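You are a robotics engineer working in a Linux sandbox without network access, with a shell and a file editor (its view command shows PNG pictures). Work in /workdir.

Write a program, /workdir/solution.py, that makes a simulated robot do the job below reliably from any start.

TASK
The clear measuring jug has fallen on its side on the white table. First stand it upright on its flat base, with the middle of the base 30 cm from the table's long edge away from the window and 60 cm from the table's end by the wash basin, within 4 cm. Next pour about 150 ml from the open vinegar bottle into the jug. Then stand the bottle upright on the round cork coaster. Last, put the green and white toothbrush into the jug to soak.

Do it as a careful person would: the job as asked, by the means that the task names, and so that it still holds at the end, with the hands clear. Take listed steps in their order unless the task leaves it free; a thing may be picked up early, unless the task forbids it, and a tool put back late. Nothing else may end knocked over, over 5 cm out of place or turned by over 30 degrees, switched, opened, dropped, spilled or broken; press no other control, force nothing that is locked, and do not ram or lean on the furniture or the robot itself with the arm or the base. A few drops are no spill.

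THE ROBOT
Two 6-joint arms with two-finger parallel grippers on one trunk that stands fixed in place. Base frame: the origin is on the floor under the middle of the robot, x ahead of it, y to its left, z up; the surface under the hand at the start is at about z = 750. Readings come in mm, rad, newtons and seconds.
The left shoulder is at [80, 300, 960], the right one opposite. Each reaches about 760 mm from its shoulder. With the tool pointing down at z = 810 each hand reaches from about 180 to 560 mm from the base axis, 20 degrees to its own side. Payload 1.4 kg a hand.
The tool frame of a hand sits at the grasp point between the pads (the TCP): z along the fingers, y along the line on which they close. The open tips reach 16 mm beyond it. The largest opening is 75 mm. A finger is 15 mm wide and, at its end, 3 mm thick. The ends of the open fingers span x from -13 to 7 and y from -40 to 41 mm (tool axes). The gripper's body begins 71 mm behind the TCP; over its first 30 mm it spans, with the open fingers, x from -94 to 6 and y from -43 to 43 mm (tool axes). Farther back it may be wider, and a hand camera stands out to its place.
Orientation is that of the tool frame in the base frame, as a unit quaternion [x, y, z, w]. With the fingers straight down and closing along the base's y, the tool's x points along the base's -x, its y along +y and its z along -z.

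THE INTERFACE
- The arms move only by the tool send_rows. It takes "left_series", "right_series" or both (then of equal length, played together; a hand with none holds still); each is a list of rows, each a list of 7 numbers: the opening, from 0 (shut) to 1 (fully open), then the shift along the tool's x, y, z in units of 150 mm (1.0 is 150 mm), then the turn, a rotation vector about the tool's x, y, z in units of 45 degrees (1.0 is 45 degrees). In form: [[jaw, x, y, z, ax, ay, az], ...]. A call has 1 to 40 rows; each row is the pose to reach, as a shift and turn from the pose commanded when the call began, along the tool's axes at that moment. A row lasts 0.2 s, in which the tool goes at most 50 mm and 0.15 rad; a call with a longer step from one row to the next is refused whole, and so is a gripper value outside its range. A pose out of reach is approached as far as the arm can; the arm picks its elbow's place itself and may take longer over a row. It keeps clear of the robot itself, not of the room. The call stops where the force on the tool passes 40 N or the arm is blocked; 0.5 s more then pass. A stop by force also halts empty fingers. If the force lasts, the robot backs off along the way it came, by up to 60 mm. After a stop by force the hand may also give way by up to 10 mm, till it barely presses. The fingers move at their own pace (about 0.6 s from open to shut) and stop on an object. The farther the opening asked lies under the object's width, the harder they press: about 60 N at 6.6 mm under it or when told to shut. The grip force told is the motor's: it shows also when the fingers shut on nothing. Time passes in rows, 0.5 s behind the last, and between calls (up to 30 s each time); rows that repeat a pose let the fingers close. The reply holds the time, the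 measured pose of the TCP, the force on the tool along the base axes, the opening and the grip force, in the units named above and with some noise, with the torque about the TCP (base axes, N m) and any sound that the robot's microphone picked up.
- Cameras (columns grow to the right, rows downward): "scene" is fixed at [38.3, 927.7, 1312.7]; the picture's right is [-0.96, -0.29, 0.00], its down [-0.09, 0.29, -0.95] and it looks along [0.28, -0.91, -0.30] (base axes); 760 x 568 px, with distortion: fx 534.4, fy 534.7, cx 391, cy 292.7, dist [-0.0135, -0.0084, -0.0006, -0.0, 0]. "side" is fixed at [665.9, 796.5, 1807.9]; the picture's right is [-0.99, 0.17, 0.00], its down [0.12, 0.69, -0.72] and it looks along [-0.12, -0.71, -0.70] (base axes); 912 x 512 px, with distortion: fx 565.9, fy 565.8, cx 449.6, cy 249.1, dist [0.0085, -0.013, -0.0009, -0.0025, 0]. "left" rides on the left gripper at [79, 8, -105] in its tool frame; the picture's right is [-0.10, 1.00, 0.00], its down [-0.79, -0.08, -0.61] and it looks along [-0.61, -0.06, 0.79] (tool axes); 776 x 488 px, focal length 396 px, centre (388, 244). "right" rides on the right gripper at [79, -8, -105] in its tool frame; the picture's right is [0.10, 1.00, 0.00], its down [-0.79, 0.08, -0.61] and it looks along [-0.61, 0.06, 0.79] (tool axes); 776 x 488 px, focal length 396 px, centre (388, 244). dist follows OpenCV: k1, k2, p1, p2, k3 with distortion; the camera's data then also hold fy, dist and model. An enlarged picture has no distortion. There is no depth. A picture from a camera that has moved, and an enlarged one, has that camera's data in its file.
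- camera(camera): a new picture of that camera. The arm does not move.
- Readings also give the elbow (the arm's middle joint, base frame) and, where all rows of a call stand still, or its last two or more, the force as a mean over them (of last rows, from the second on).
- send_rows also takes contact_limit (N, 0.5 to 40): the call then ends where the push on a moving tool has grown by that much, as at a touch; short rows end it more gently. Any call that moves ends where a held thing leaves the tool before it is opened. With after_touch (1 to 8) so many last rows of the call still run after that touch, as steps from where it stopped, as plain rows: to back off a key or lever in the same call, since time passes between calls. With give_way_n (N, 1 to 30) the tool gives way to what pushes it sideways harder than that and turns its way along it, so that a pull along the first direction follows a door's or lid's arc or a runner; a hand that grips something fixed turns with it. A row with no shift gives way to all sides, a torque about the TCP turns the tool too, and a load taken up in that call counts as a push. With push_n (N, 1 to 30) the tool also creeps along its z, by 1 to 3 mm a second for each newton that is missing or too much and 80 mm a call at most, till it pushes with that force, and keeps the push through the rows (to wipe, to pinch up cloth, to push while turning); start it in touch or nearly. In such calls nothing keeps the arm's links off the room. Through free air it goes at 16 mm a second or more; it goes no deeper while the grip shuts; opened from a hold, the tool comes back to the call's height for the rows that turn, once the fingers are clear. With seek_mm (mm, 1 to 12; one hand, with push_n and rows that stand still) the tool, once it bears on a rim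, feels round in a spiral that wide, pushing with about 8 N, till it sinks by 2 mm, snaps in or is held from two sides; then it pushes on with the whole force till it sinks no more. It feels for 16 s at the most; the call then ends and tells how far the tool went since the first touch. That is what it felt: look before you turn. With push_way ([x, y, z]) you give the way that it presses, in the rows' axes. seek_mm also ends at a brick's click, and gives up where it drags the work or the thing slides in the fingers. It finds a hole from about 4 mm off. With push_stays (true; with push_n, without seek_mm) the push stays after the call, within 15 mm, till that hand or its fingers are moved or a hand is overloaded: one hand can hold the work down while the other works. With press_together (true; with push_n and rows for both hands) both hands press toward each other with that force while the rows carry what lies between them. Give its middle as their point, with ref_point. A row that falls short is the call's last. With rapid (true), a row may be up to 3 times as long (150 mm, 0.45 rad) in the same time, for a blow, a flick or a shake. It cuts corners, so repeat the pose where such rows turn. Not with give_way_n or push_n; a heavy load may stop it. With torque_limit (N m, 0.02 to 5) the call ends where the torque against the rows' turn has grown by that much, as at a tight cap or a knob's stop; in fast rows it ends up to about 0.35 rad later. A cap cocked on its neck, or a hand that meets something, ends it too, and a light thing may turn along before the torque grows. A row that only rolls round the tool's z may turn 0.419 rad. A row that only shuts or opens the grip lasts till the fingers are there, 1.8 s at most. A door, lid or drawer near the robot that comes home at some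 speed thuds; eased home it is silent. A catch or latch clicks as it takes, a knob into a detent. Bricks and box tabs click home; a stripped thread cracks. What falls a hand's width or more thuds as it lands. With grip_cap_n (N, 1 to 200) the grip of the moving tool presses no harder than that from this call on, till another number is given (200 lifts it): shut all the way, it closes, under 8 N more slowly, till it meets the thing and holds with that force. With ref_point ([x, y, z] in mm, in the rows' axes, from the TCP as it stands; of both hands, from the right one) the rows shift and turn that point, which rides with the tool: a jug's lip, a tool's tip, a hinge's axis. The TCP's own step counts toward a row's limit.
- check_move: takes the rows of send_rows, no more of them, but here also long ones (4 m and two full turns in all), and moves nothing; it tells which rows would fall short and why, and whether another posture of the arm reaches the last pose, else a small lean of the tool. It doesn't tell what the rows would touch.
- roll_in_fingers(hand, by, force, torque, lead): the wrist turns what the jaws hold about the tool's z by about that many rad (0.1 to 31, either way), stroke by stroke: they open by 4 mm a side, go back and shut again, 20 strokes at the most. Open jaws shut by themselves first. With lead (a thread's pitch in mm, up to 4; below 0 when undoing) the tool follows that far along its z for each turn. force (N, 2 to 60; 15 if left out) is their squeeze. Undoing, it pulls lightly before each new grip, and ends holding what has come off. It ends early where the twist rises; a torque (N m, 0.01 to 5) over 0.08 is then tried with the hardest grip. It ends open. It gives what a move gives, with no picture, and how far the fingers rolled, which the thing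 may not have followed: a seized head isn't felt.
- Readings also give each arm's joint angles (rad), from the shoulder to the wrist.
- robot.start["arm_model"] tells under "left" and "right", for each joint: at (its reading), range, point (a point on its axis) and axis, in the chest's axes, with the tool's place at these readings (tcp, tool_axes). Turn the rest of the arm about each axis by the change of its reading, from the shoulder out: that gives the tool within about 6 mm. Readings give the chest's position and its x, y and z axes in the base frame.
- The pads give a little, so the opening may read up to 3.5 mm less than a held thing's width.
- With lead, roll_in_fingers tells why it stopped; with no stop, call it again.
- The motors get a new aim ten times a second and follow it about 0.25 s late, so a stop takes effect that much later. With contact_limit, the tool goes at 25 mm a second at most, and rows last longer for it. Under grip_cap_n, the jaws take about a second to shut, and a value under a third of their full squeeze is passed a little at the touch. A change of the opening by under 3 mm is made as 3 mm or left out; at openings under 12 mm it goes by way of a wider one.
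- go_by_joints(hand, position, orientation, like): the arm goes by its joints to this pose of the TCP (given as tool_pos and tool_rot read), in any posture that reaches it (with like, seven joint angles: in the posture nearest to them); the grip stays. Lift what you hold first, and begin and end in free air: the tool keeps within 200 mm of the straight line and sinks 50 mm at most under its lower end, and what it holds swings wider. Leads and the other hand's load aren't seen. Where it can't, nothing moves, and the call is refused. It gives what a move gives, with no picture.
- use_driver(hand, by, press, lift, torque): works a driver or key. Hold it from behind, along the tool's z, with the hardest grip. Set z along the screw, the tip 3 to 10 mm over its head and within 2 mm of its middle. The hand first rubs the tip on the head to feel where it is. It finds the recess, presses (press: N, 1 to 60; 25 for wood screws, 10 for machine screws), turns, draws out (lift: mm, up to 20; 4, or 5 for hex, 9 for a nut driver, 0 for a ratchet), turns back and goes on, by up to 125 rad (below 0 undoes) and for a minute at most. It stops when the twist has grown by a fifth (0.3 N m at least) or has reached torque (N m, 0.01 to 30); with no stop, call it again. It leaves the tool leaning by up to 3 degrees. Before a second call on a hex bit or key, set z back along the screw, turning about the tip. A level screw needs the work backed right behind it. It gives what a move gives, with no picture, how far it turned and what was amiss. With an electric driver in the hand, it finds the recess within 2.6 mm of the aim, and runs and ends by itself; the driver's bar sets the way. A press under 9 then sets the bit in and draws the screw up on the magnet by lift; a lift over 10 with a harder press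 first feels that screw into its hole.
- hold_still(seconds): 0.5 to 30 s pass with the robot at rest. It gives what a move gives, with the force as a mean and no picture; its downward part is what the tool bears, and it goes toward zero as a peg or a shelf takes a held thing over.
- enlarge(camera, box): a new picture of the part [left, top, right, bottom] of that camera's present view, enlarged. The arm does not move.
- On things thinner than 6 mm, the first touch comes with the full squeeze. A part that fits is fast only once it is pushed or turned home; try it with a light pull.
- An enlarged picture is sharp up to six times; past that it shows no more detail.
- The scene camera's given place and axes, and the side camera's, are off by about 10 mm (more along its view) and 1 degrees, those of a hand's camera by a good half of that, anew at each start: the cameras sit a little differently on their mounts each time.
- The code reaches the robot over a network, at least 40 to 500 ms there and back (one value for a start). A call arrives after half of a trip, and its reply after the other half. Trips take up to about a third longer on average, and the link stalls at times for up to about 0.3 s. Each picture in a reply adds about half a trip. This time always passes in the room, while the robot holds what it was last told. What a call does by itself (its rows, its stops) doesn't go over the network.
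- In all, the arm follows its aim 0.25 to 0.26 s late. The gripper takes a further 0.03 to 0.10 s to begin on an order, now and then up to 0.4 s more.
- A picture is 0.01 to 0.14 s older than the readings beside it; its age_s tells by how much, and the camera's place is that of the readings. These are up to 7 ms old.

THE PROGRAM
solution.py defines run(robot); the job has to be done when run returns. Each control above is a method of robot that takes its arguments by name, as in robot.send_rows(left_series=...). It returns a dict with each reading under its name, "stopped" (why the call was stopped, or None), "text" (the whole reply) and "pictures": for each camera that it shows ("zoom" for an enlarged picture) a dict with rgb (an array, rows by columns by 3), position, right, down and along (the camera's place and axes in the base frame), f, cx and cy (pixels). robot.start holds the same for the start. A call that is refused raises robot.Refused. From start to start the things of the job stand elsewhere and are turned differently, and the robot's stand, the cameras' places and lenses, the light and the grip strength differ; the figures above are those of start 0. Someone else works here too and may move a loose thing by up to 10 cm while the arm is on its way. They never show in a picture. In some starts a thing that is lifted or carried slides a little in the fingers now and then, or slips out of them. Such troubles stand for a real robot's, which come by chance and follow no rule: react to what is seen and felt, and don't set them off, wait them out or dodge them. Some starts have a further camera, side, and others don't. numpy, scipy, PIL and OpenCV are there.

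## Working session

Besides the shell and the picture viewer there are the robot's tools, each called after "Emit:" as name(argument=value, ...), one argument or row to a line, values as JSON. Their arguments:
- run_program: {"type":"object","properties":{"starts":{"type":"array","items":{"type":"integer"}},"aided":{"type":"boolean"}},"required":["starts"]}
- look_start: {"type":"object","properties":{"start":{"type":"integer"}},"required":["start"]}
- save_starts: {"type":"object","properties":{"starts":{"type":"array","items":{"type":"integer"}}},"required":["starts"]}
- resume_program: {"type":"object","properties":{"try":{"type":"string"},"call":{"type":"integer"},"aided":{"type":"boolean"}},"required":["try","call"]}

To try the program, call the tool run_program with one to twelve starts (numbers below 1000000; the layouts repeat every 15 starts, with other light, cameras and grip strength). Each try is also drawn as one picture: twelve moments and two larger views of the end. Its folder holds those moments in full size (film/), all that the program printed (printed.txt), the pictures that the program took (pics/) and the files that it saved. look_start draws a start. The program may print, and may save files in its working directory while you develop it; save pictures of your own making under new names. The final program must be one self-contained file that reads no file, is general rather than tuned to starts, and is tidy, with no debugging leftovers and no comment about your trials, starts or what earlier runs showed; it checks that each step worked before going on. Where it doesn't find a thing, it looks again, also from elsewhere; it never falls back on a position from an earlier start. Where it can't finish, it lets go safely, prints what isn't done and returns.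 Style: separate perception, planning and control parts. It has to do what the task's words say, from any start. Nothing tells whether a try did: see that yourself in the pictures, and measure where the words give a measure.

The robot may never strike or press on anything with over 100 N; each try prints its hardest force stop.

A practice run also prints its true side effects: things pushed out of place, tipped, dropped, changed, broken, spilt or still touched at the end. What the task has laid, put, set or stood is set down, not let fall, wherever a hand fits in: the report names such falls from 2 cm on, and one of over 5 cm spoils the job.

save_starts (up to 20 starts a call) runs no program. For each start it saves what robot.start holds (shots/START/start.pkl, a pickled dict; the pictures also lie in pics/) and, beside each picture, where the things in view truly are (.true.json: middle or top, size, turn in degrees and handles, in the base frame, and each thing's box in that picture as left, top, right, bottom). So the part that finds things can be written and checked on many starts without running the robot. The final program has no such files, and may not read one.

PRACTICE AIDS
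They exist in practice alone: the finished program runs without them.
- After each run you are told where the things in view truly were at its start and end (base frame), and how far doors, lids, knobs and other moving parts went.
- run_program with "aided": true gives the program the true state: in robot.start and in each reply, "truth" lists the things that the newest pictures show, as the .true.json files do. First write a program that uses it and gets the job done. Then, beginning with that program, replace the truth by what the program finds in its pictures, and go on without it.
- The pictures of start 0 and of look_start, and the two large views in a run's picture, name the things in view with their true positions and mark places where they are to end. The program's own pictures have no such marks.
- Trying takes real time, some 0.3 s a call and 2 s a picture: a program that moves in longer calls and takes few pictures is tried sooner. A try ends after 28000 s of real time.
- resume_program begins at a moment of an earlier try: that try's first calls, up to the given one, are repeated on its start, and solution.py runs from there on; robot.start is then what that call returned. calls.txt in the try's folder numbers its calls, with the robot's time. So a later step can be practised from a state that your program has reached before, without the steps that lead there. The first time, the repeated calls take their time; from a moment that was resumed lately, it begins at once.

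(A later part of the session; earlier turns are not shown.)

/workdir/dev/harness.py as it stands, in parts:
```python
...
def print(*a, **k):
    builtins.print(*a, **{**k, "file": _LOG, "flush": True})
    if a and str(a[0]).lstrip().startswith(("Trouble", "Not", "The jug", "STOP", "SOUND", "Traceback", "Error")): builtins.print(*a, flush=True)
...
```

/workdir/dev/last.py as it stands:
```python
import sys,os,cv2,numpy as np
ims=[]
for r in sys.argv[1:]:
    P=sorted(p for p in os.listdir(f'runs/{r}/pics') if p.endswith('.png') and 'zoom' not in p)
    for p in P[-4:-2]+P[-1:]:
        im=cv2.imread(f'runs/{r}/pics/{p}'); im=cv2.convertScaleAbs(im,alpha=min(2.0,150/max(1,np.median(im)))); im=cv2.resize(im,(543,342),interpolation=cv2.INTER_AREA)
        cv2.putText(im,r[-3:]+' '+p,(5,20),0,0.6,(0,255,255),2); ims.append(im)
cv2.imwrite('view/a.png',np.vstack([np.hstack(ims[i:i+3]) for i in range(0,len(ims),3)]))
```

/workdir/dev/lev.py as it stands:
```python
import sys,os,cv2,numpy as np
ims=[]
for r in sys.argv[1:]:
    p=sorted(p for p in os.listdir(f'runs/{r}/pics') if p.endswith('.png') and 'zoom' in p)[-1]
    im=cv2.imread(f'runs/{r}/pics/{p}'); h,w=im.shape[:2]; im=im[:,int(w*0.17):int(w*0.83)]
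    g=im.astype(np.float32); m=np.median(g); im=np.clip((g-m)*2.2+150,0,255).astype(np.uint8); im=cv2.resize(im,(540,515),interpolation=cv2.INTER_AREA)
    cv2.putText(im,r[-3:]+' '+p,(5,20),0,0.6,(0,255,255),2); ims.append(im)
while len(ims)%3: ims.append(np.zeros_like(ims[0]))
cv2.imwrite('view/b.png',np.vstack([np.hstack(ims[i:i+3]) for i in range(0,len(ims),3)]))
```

Emit:
run_program(
  starts=[141,142,145,147,148],
)

```text
start 141: the program ran to its end; ended at 540 s after 222 calls; force stops 0; side effects: none; picture: runs/052_start141/film.png
truly, at the start (base frame, mm): measuring jug middle [371.0, -126.0, 803.0], turned -90.0 degrees; white table top [670.0, -90.0, 750.0], turned -90.0 degrees; vinegar bottle middle [376.0, 342.0, 866.0], turned 152.0 degrees; coaster middle [494.0, 325.0, 753.0], turned 168.0 degrees; old toothbrush middle [317.0, -120.0, 758.0], turned 142.0 degrees; spray bottle trigger middle [430.0, -309.0, 975.0], turned to -0.0 degrees (shut 0.0, open 20.0); spray bottle middle [465.0, -321.0, 885.0], turned -20.0 degrees; dry dropping middle [561.0, 328.0, 752.0], turned -35.0 degrees; blue cold water paddle middle [700.0, 348.0, 950.0], turned to -0.0 degrees (shut 0.0, open 20.0); lid middle [280.0, 319.0, 759.0], turned -90.0 degrees; dry dropping middle [706.0, 273.0, 751.0], turned -155.0 degrees; red hot water paddle middle [704.0, 451.0, 950.0], turned to -0.0 degrees (shut 0.0, open 20.0); drip tray grille middle [732.0, 402.0, 778.0], turned -92.0 degrees; bar of soap middle [599.0, -70.0, 765.0], turned -90.0 degrees; drip tray middle [732.0, 402.0, 768.0], turned -92.0 degrees; water dispenser middle [840.0, 397.0, 942.0], turned -92.0 degrees
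truly, at the end (base frame, mm): measuring jug middle [468.0, 54.0, 822.0], turned 10.0 degrees; white table top [670.0, -90.0, 750.0], turned -90.0 degrees; vinegar bottle middle [495.0, 322.0, 872.0], turned 144.0 degrees; coaster middle [496.0, 324.0, 753.0], turned 168.0 degrees; old toothbrush middle [455.0, 61.0, 838.0], turned -102.0 degrees; spray bottle trigger middle [430.0, -309.0, 975.0], turned to -0.0 degrees (shut 0.0, open 20.0); spray bottle middle [465.0, -321.0, 885.0], turned -20.0 degrees; blue cold water paddle middle [700.0, 348.0, 950.0], turned to -0.0 degrees (shut 0.0, open 20.0); lid middle [280.0, 319.0, 759.0], turned -90.0 degrees
truly, parts that move: spray bottle trigger turns from 0 (shut) to 20 (open) degrees: -0 at the start, -0 to -0 on the way, -0 at the end; blue cold water paddle turns from 0 (shut) to 20 (open) degrees: -0 at the start, -0 to -0 on the way, -0 at the end; red hot water paddle turns from 0 (shut) to 20 (open) degrees: -0 at the start, -0 to -0 on the way, -0 at the end
The jug holds about 151 ml.

start 142: the program ran to its end; ended at 565 s after 238 calls; force stops 0; side effects: none; picture: runs/052_start142/film.png
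truly, at the start (base frame, mm): measuring jug middle [473.0, -283.0, 798.0], turned -81.0 degrees; white table top [770.0, -240.0, 750.0], turned -90.0 degrees; vinegar bottle middle [345.0, 30.0, 866.0], turned -10.0 degrees; coaster middle [471.0, 245.0, 753.0], turned 5.0 degrees; old toothbrush middle [299.0, -281.0, 758.0], turned 60.0 degrees; spray bottle trigger middle [457.0, -508.0, 975.0], turned to -0.0 degrees (shut 0.0, open 20.0); lid middle [306.0, 120.0, 759.0], turned -90.0 degrees; spray bottle middle [492.0, -520.0, 885.0], turned -20.0 degrees; dry dropping middle [661.0, 178.0, 752.0], turned -35.0 degrees; bar of soap middle [699.0, -220.0, 765.0], turned -90.0 degrees; red hot water paddle middle [804.0, 301.0, 950.0], turned to -0.0 degrees (shut 0.0, open 20.0); blue cold water paddle middle [800.0, 198.0, 950.0], turned to -0.0 degrees (shut 0.0, open 20.0)
truly, at the end (base frame, mm): measuring jug middle [558.0, -116.0, 822.0], turned -62.0 degrees; white table top [770.0, -240.0, 750.0], turned -90.0 degrees; vinegar bottle middle [474.0, 244.0, 872.0], turned 22.0 degrees; coaster middle [476.0, 246.0, 753.0], turned 5.0 degrees; old toothbrush middle [558.0, -97.0, 838.0], turned -140.0 degrees; spray bottle trigger middle [457.0, -508.0, 975.0], turned to -0.0 degrees (shut 0.0, open 20.0)
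truly, parts that move: spray bottle trigger turns from 0 (shut) to 20 (open) degrees: -0 at the start, -0 to -0 on the way, -0 at the end; red hot water paddle turns from 0 (shut) to 20 (open) degrees: -0 at the start, -0 to -0 on the way, -0 at the end; blue cold water paddle turns from 0 (shut) to 20 (open) degrees: -0 at the start, -0 to -0 on the way, -0 at the end
The jug holds about 149 ml.

start 145: the program ran to its end; ended at 894 s after 333 calls; force stops 0; side effects: none; picture: runs/052_start145/film.png
truly, at the start (base frame, mm): measuring jug middle [423.0, -83.0, 798.0], turned -81.0 degrees; white table top [720.0, -40.0, 750.0], turned -90.0 degrees; vinegar bottle middle [384.0, 249.0, 866.0], turned -108.0 degrees; coaster middle [254.0, 475.0, 753.0], turned 111.0 degrees; old toothbrush middle [266.0, -56.0, 758.0], turned 43.0 degrees; spray bottle middle [410.0, -320.0, 885.0], turned -20.0 degrees; spray bottle trigger middle [375.0, -308.0, 975.0], turned to -0.0 degrees (shut 0.0, open 20.0); blue cold water paddle middle [750.0, 398.0, 950.0], turned to -0.0 degrees (shut 0.0, open 20.0); lid middle [225.0, 320.0, 759.0], turned -90.0 degrees; red hot water paddle middle [754.0, 501.0, 950.0], turned to -0.0 degrees (shut 0.0, open 20.0); drip tray grille middle [782.0, 452.0, 778.0], turned -92.0 degrees; dry dropping middle [650.0, 26.0, 751.0], turned -110.0 degrees; drip tray middle [782.0, 452.0, 768.0], turned -92.0 degrees; bar of soap middle [649.0, -20.0, 765.0], turned -90.0 degrees; grey and yellow cloth middle [873.0, 173.0, 761.0], its own corners [[791.0, 240.0, 753.0], [742.0, 245.0, 753.0], [850.0, 278.0, 753.0], [782.0, 205.0, 758.0]], 32% lying open; water dispenser middle [890.0, 447.0, 942.0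], turned -92.0 degrees
truly, at the end (base frame, mm): measuring jug middle [515.0, 91.0, 822.0], turned -30.0 degrees; vinegar bottle middle [256.0, 467.0, 872.0], turned -83.0 degrees; coaster middle [256.0, 474.0, 753.0], turned 111.0 degrees; old toothbrush middle [507.0, 107.0, 838.0], turned -119.0 degrees; spray bottle trigger middle [375.0, -308.0, 975.0], turned to -0.0 degrees (shut 0.0, open 20.0); spray bottle middle [410.0, -320.0, 885.0], turned -20.0 degrees
truly, parts that move: spray bottle trigger turns from 0 (shut) to 20 (open) degrees: -0 at the start, -0 to -0 on the way, -0 at the end; blue cold water paddle turns from 0 (shut) to 20 (open) degrees: -0 at the start, -0 to -0 on the way, -0 at the end; red hot water paddle turns from 0 (shut) to 20 (open) degrees: -0 at the start, -0 to -0 on the way, -0 at the end
The bottle is set down for a firmer hold.
Trouble: row 3 steps farther than a row can; nothing moved
The jug holds about 149 ml.

start 147: the program ran to its end; ended at 530 s after 235 calls; force stops 0; side effects: none; picture: runs/052_start147/film.png
truly, at the start (base frame, mm): measuring jug middle [423.0, -183.0, 798.0], turned -81.0 degrees; white table top [720.0, -140.0, 750.0], turned -90.0 degrees; vinegar bottle middle [547.0, 166.0, 866.0], turned -8.0 degrees; coaster middle [541.0, 314.0, 753.0], turned 1.0 degrees; old toothbrush middle [263.0, -388.0, 758.0], turned 79.0 degrees; lid middle [364.0, 220.0, 759.0], turned -90.0 degrees; spray bottle trigger middle [514.0, -408.0, 975.0], turned to -0.0 degrees (shut 0.0, open 20.0); spray bottle middle [549.0, -420.0, 885.0], turned -20.0 degrees; dry dropping middle [611.0, 278.0, 752.0], turned -35.0 degrees; bar of soap middle [649.0, -120.0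, 765.0], turned -90.0 degrees; blue cold water paddle middle [750.0, 298.0, 950.0], turned to -0.0 degrees (shut 0.0, open 20.0); red hot water paddle middle [754.0, 401.0, 950.0], turned to -0.0 degrees (shut 0.0, open 20.0); drip tray grille middle [782.0, 352.0, 778.0], turned -92.0 degrees; drip tray middle [782.0, 352.0, 768.0], turned -92.0 degrees
truly, at the end (base frame, mm): measuring jug middle [507.0, 3.0, 822.0], turned 17.0 degrees; white table top [720.0, -140.0, 750.0], turned -90.0 degrees; vinegar bottle middle [544.0, 314.0, 872.0], turned 13.0 degrees; coaster middle [543.0, 315.0, 753.0], turned 1.0 degrees; old toothbrush middle [493.0, 9.0, 838.0], turned -102.0 degrees; spray bottle trigger middle [514.0, -408.0, 975.0], turned to -0.0 degrees (shut 0.0, open 20.0); lid middle [364.0, 220.0, 759.0], turned -90.0 degrees; spray bottle middle [549.0, -420.0, 885.0], turned -20.0 degrees
truly, parts that move: spray bottle trigger turns from 0 (shut) to 20 (open) degrees: -0 at the start, -0 to -0 on the way, -0 at the end; blue cold water paddle turns from 0 (shut) to 20 (open) degrees: -0 at the start, -0 to -0 on the way, -0 at the end; red hot water paddle turns from 0 (shut) to 20 (open) degrees: -0 at the start, -0 to -0 on the way, -0 at the end
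The jug holds about 153 ml.

start 148: the program ran to its end; ended at 747 s after 320 calls; force stops 0; side effects: none; picture: runs/052_start148/film.png
truly, at the start (base frame, mm): measuring jug middle [471.0, -181.0, 798.0], turned -89.0 degrees; white table top [770.0, -140.0, 750.0], turned -90.0 degrees; vinegar bottle middle [345.0, 112.0, 866.0], turned -177.0 degrees; coaster middle [389.0, 331.0, 753.0], turned 74.0 degrees; old toothbrush middle [417.0, -303.0, 758.0], turned -28.0 degrees; lid middle [342.0, 220.0, 759.0], turned -90.0 degrees; spray bottle trigger middle [492.0, -408.0, 975.0], turned to -0.0 degrees (shut 0.0, open 20.0); spray bottle middle [527.0, -420.0, 885.0], turned -20.0 degrees; dry dropping middle [661.0, 278.0, 752.0], turned -35.0 degrees; bar of soap middle [699.0, -120.0, 765.0], turned -90.0 degrees; blue cold water paddle middle [800.0, 298.0, 950.0], turned to -0.0 degrees (shut 0.0, open 20.0); red hot water paddle middle [804.0, 401.0, 950.0], turned to -0.0 degrees (shut 0.0, open 20.0)
truly, at the end (base frame, mm): measuring jug middle [563.0, -12.0, 822.0], turned -58.0 degrees; white table top [770.0, -140.0, 750.0], turned -90.0 degrees; vinegar bottle middle [396.0, 330.0, 872.0], turned -59.0 degrees; coaster middle [396.0, 332.0, 753.0], turned 75.0 degrees; old toothbrush middle [564.0, 4.0, 838.0], turned -158.0 degrees; spray bottle trigger middle [492.0, -408.0, 975.0], turned to -0.0 degrees (shut 0.0, open 20.0); spray bottle middle [527.0, -420.0, 885.0], turned -20.0 degrees
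truly, parts that move: spray bottle trigger turns from 0 (shut) to 20 (open) degrees: -0 at the start, -0 to -0 on the way, -0 at the end; blue cold water paddle turns from 0 (shut) to 20 (open) degrees: -0 at the start, -0 to -0 on the way, -0 at the end; red hot water paddle turns from 0 (shut) to 20 (open) degrees: -0 at the start, -0 to -0 on the way, -0 at the end
Trouble: the left arm was stopped: stopped in row 8 (left hand): the held thing left the tool; the commanded pose is now the measured one
Trouble: the brush is no longer where it was
The jug holds about 152 ml.
```

```bash
cd /workdir; R="052_start141 052_start142 052_start145 052_start147 052_start148"; python3 dev/last.py $R; python3 dev/lev.py $R; python3 - <<'E'
import numpy as np
D={120:(720,-90,514,46,-18,383,286,385,290),121:(770,-140,562,-14,-58,455,307,461,316),122:(720,-90,516,57,30,487,497,483,493),123:(670,-90,462,36,-50,459,266,461,277),124:(720,-40,515,109,35,536,465,536,468),141:(670,-90,468,54,10,495,322,496,324),142:(770,-240,558,-116,-62,474,244,476,246),145:(720,-40,515,91,-30,256,467,256,474),147:(720,-140,507,3,17,544,314,543,315),148:(770,-140,563,-12,-58,396,330,396,332)}
for s,(tx,ty,x,y,a,bx,by,cx,cy) in D.items():
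    a=np.radians(a); print(s,'jug off %.0f mm'%np.hypot(x-14.5*np.cos(a)-tx+220,y-14.5*np.sin(a)-ty-140),'bottle off %.0f mm'%np.hypot(bx-cx,by-cy))
E
for r in 050_start121 052_start145 052_start148; do echo $r; grep -v -E "send_rows$|hold_still$|camera$|enlarge$" runs/$r/calls.txt; ls runs/$r/pics | grep png | grep -v zoom | tail -n +20 | sed 's/.png//' | tr '\n' ' '; echo; done
```

```text
120 jug off 1 mm bottle off 4 mm
121 jug off 5 mm bottle off 11 mm
122 jug off 3 mm bottle off 6 mm
123 jug off 4 mm bottle off 11 mm
124 jug off 3 mm bottle off 3 mm
141 jug off 4 mm bottle off 2 mm
142 jug off 3 mm bottle off 3 mm
145 jug off 3 mm bottle off 7 mm
147 jug off 7 mm bottle off 1 mm
148 jug off 5 mm bottle off 2 mm
050_start121
205 462.8 s go_by_joints
077_left 082_left 089_left 096_right 099_left 112_left 117_left 122_left 125_left 133_left 139_right 141_left 146_right 149_right 194_right 196_left 210_left 214_left 220_right 224_right 229_right 232_right 239_right 244_right 251_left 256_left 260_left 264_left 270_right 274_right 277_right 285_right 290_left 292_right 306_left 311_left 315_left 319_left 
052_start145
079_left 083_left 090_left 097_right 100_left 114_left 118_left 124_left 128_left 135_left 140_right 143_left 151_right 153_left 167_left 171_left 176_left 179_left 186_left 191_right 194_left 198_right 201_right 241_right 243_left 256_left 261_left 266_right 270_right 276_left 279_left 286_left 294_right 296_left 311_left 316_left 320_left 324_left 330_right 334_right 339_right 346_right 352_left 354_right 366_left 370_left 375_left 379_left 
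052_start148
107 250.2 s go_by_joints
076_left 080_left 089_left 096_right 099_left 112_right 116_right 122_left 125_left 133_left 144_right 148_right 154_left 158_left 163_left 166_left 173_left 178_right 180_left 185_right 188_right 226_right 228_left 241_left 246_left 251_right 255_right 260_right 263_right 269_right 274_right 279_right 284_right 292_right 299_left 301_right 312_right 317_right 321_right 325_right 333_right 338_left 340_right 352_right 356_right 361_left 
```

View /workdir/view/a.png

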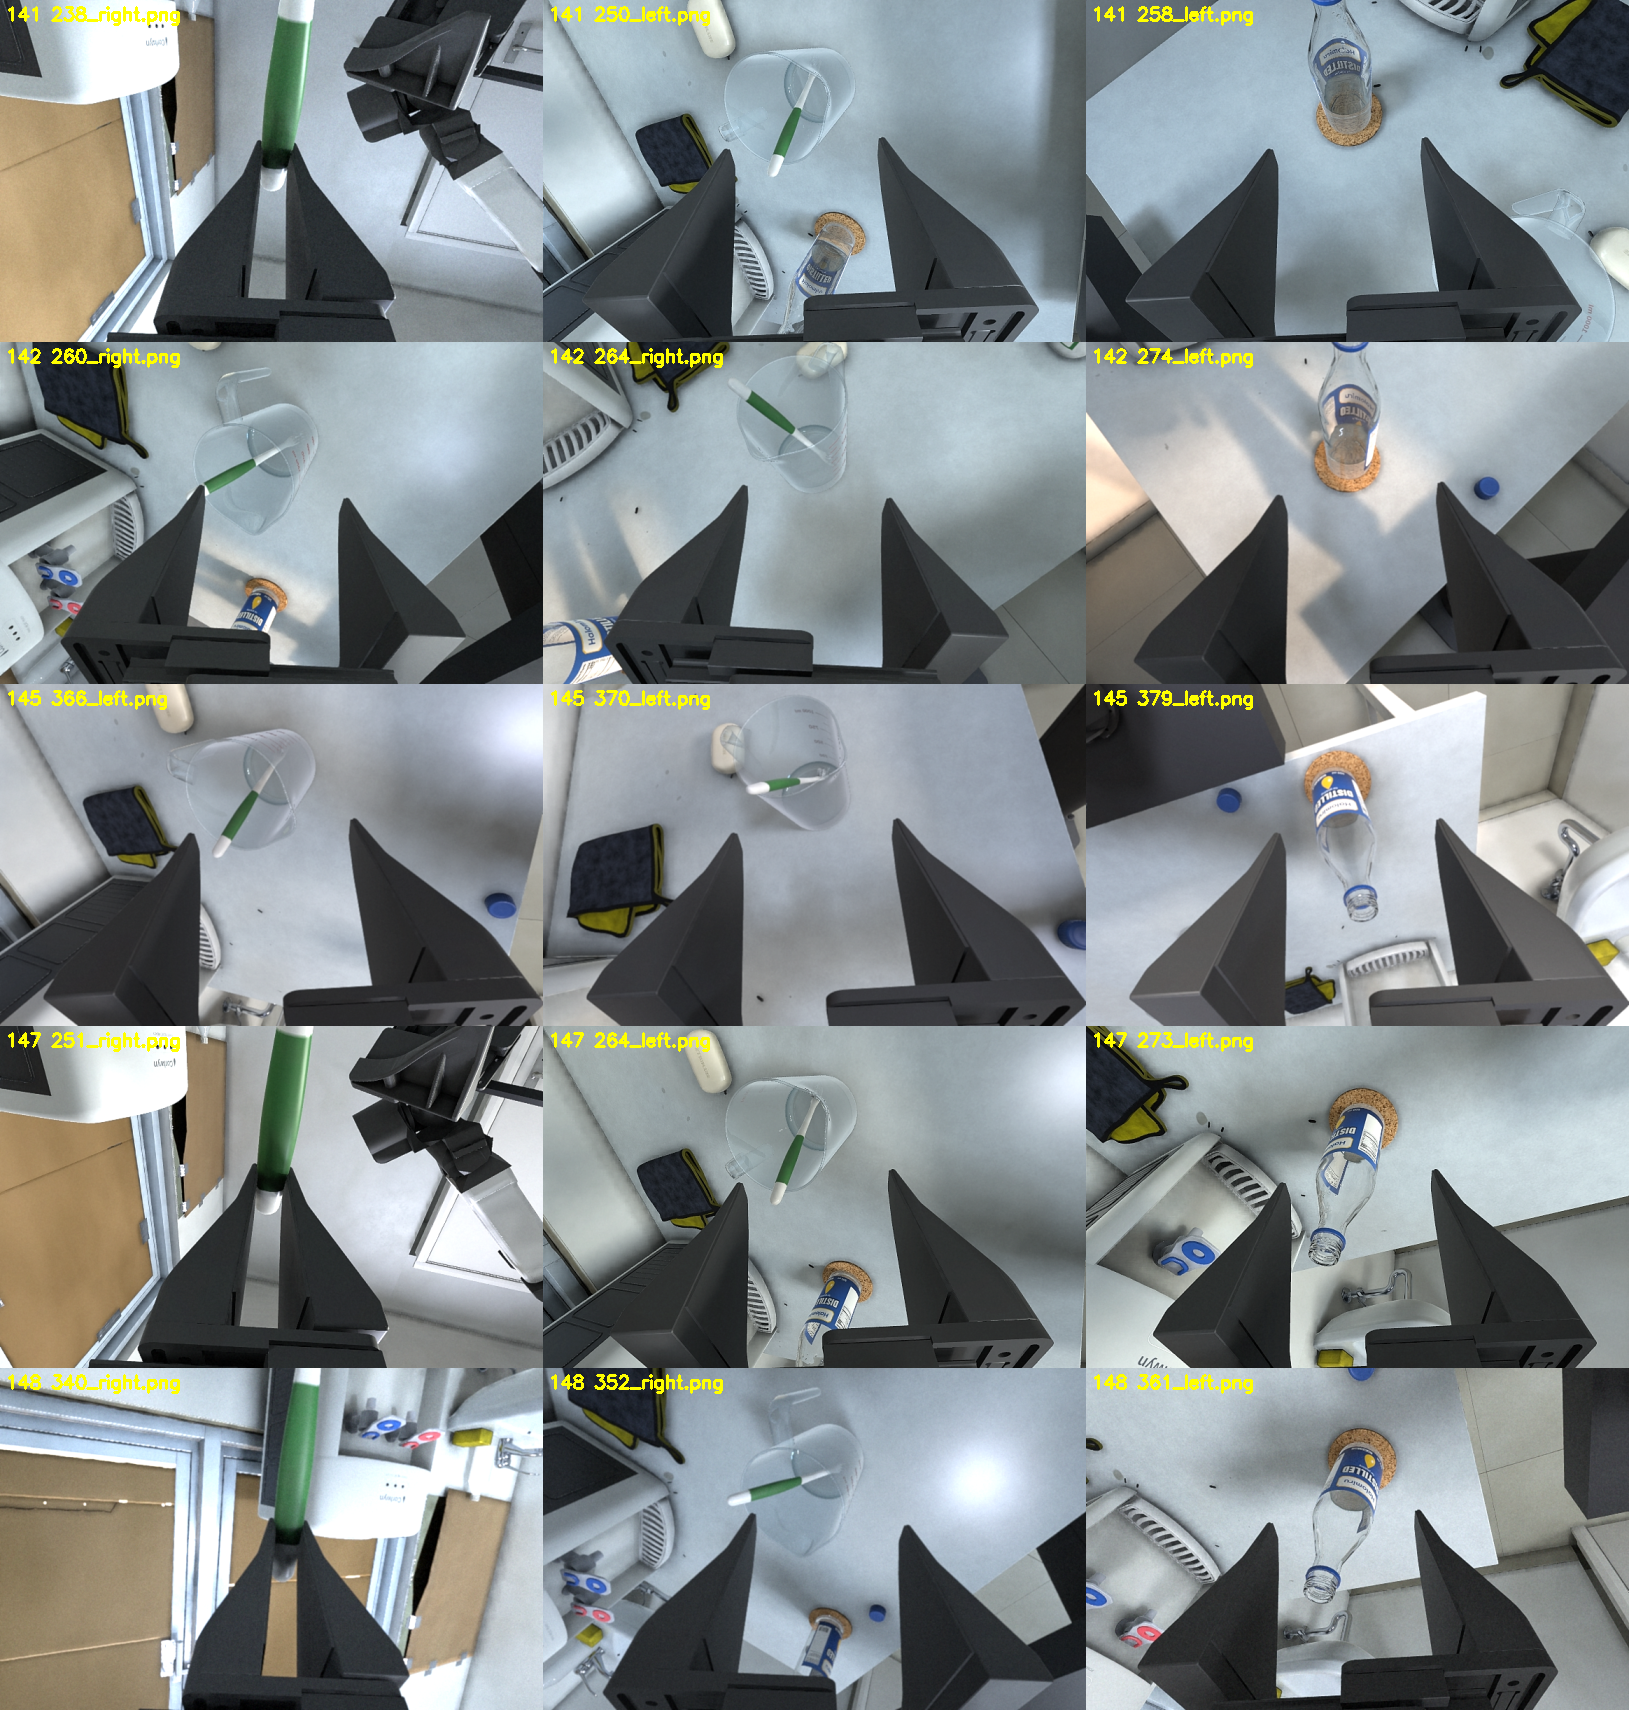

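View /workdir/view/b.png

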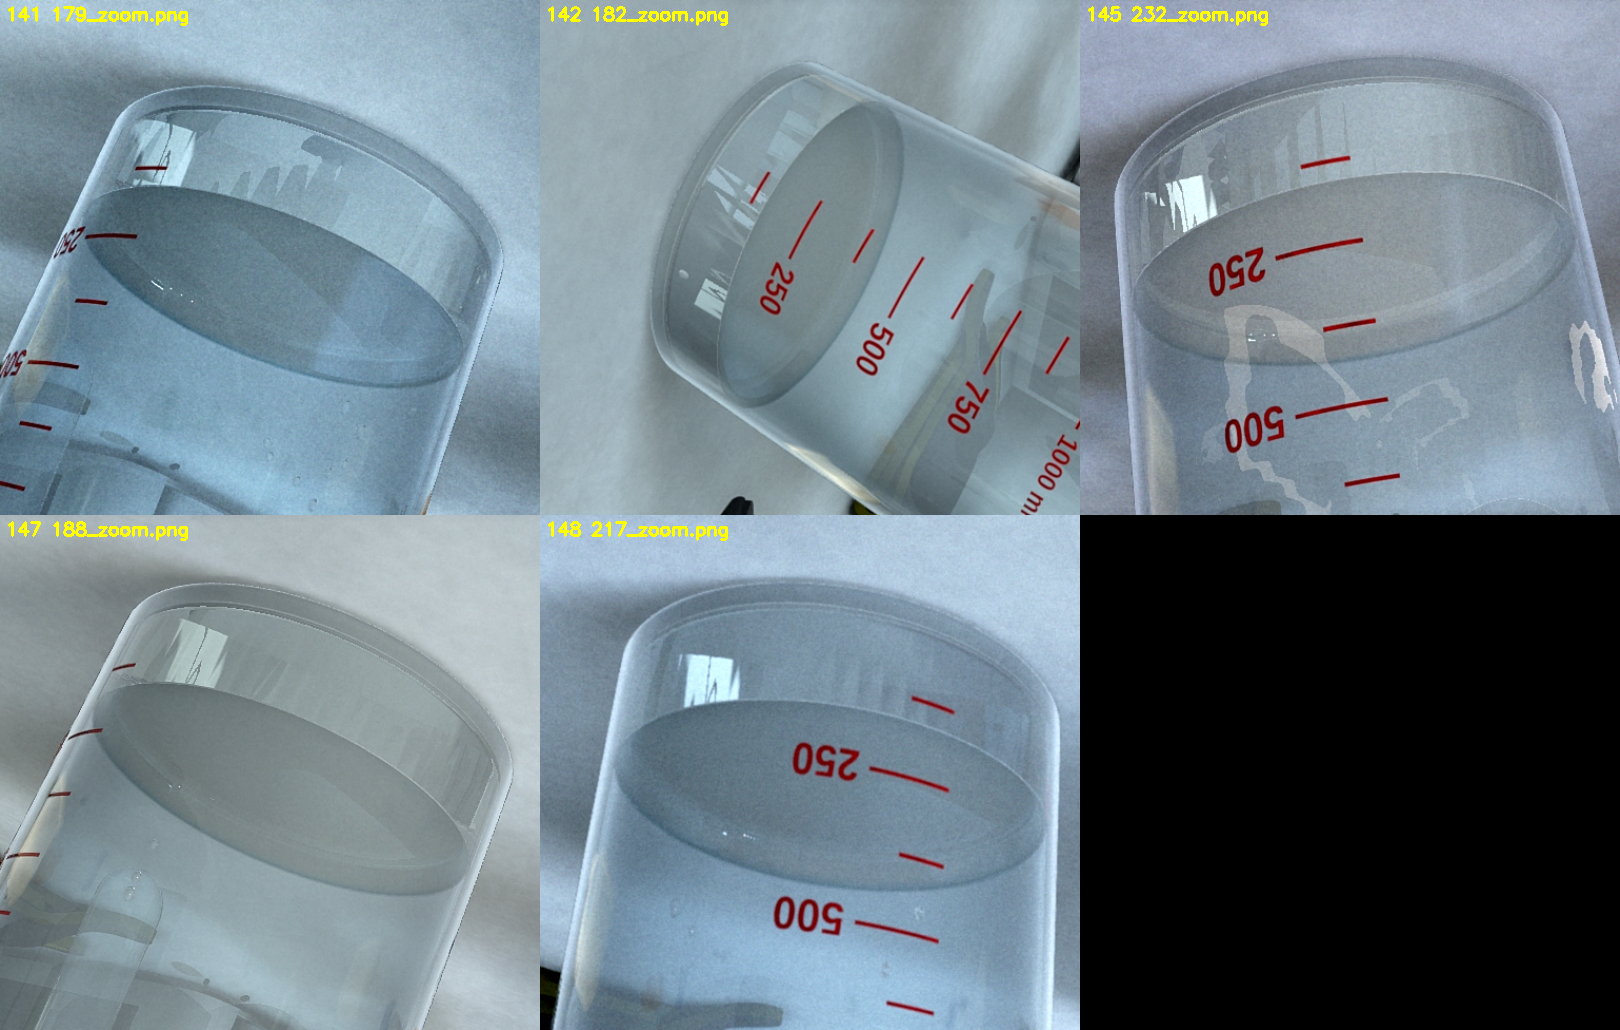

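```bash
cd /workdir; python3 - <<'E'
import cv2,numpy as np
rows=[('050_start121','229_right 232_right 244_right 270_right'),('052_start148','125_left 133_left 154_left 158_left'),('052_start145','135_left 140_right 143_left 191_right')]
t=[]
for r,ns in rows:
    row=[]
    for n in ns.split():
        im=cv2.resize(cv2.convertScaleAbs(cv2.imread(f'runs/{r}/pics/{n}.png'),alpha=1.15),(480,302)); cv2.putText(im,r[-3:]+' '+n,(5,20),0,0.6,(0,255,255),2); row.append(im)
    t.append(np.hstack(row))
cv2.imwrite('view/a.png',np.vstack(t))
E
cmp solution.py runs/052_start148/solution.py && echo "final = tried"; wc -l solution.py; grep -n -E "DEBUG|TEST|open\(|pickle|truth|/workdir|start [0-9]" solution.py; awk 'length>120' solution.py | wc -l; grep -n "print(" solution.py
```

```text
final = tried
2527 solution.py
0
2338:        print("The bottle is set down for a firmer hold.")
2497:                print("Trouble:", trouble)
2515:            print("Not done:", amiss)
2517:            print("Not done: the amount of vinegar is off")
2518:        print(f"The jug holds about {self.scene.vinegar:.0f} ml.")
2526:        print("Stopped early:", repr(error))
```

View /workdir/view/a.png

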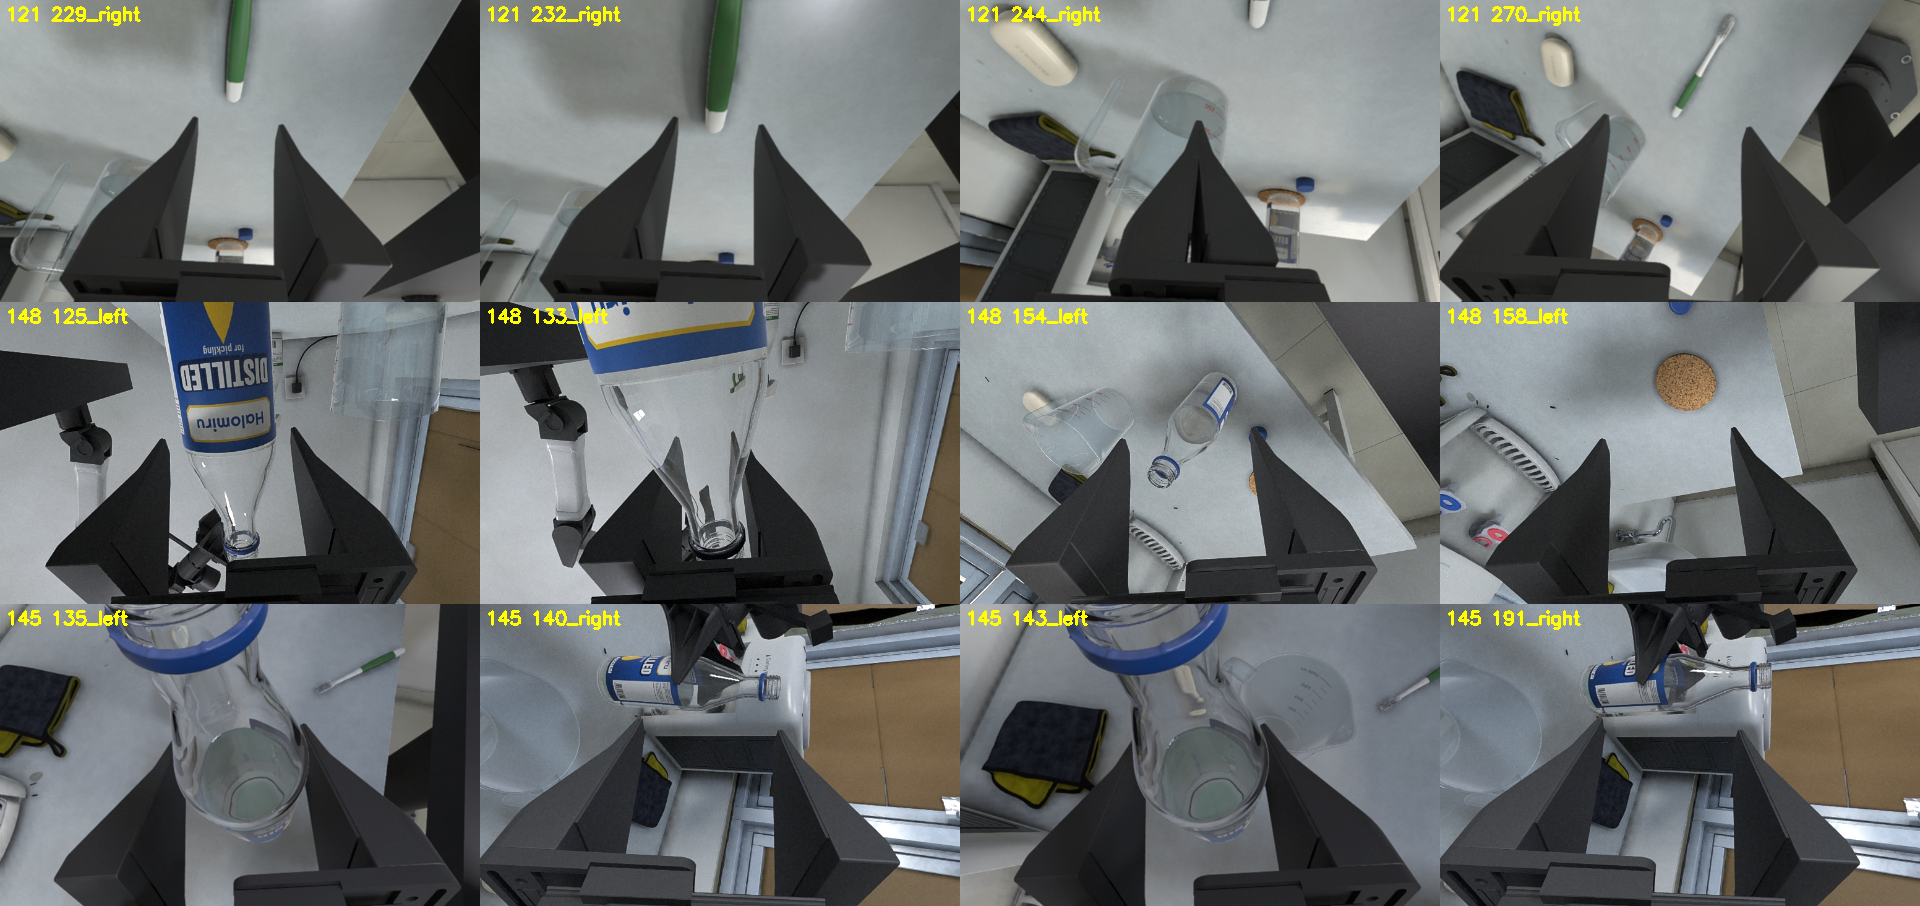

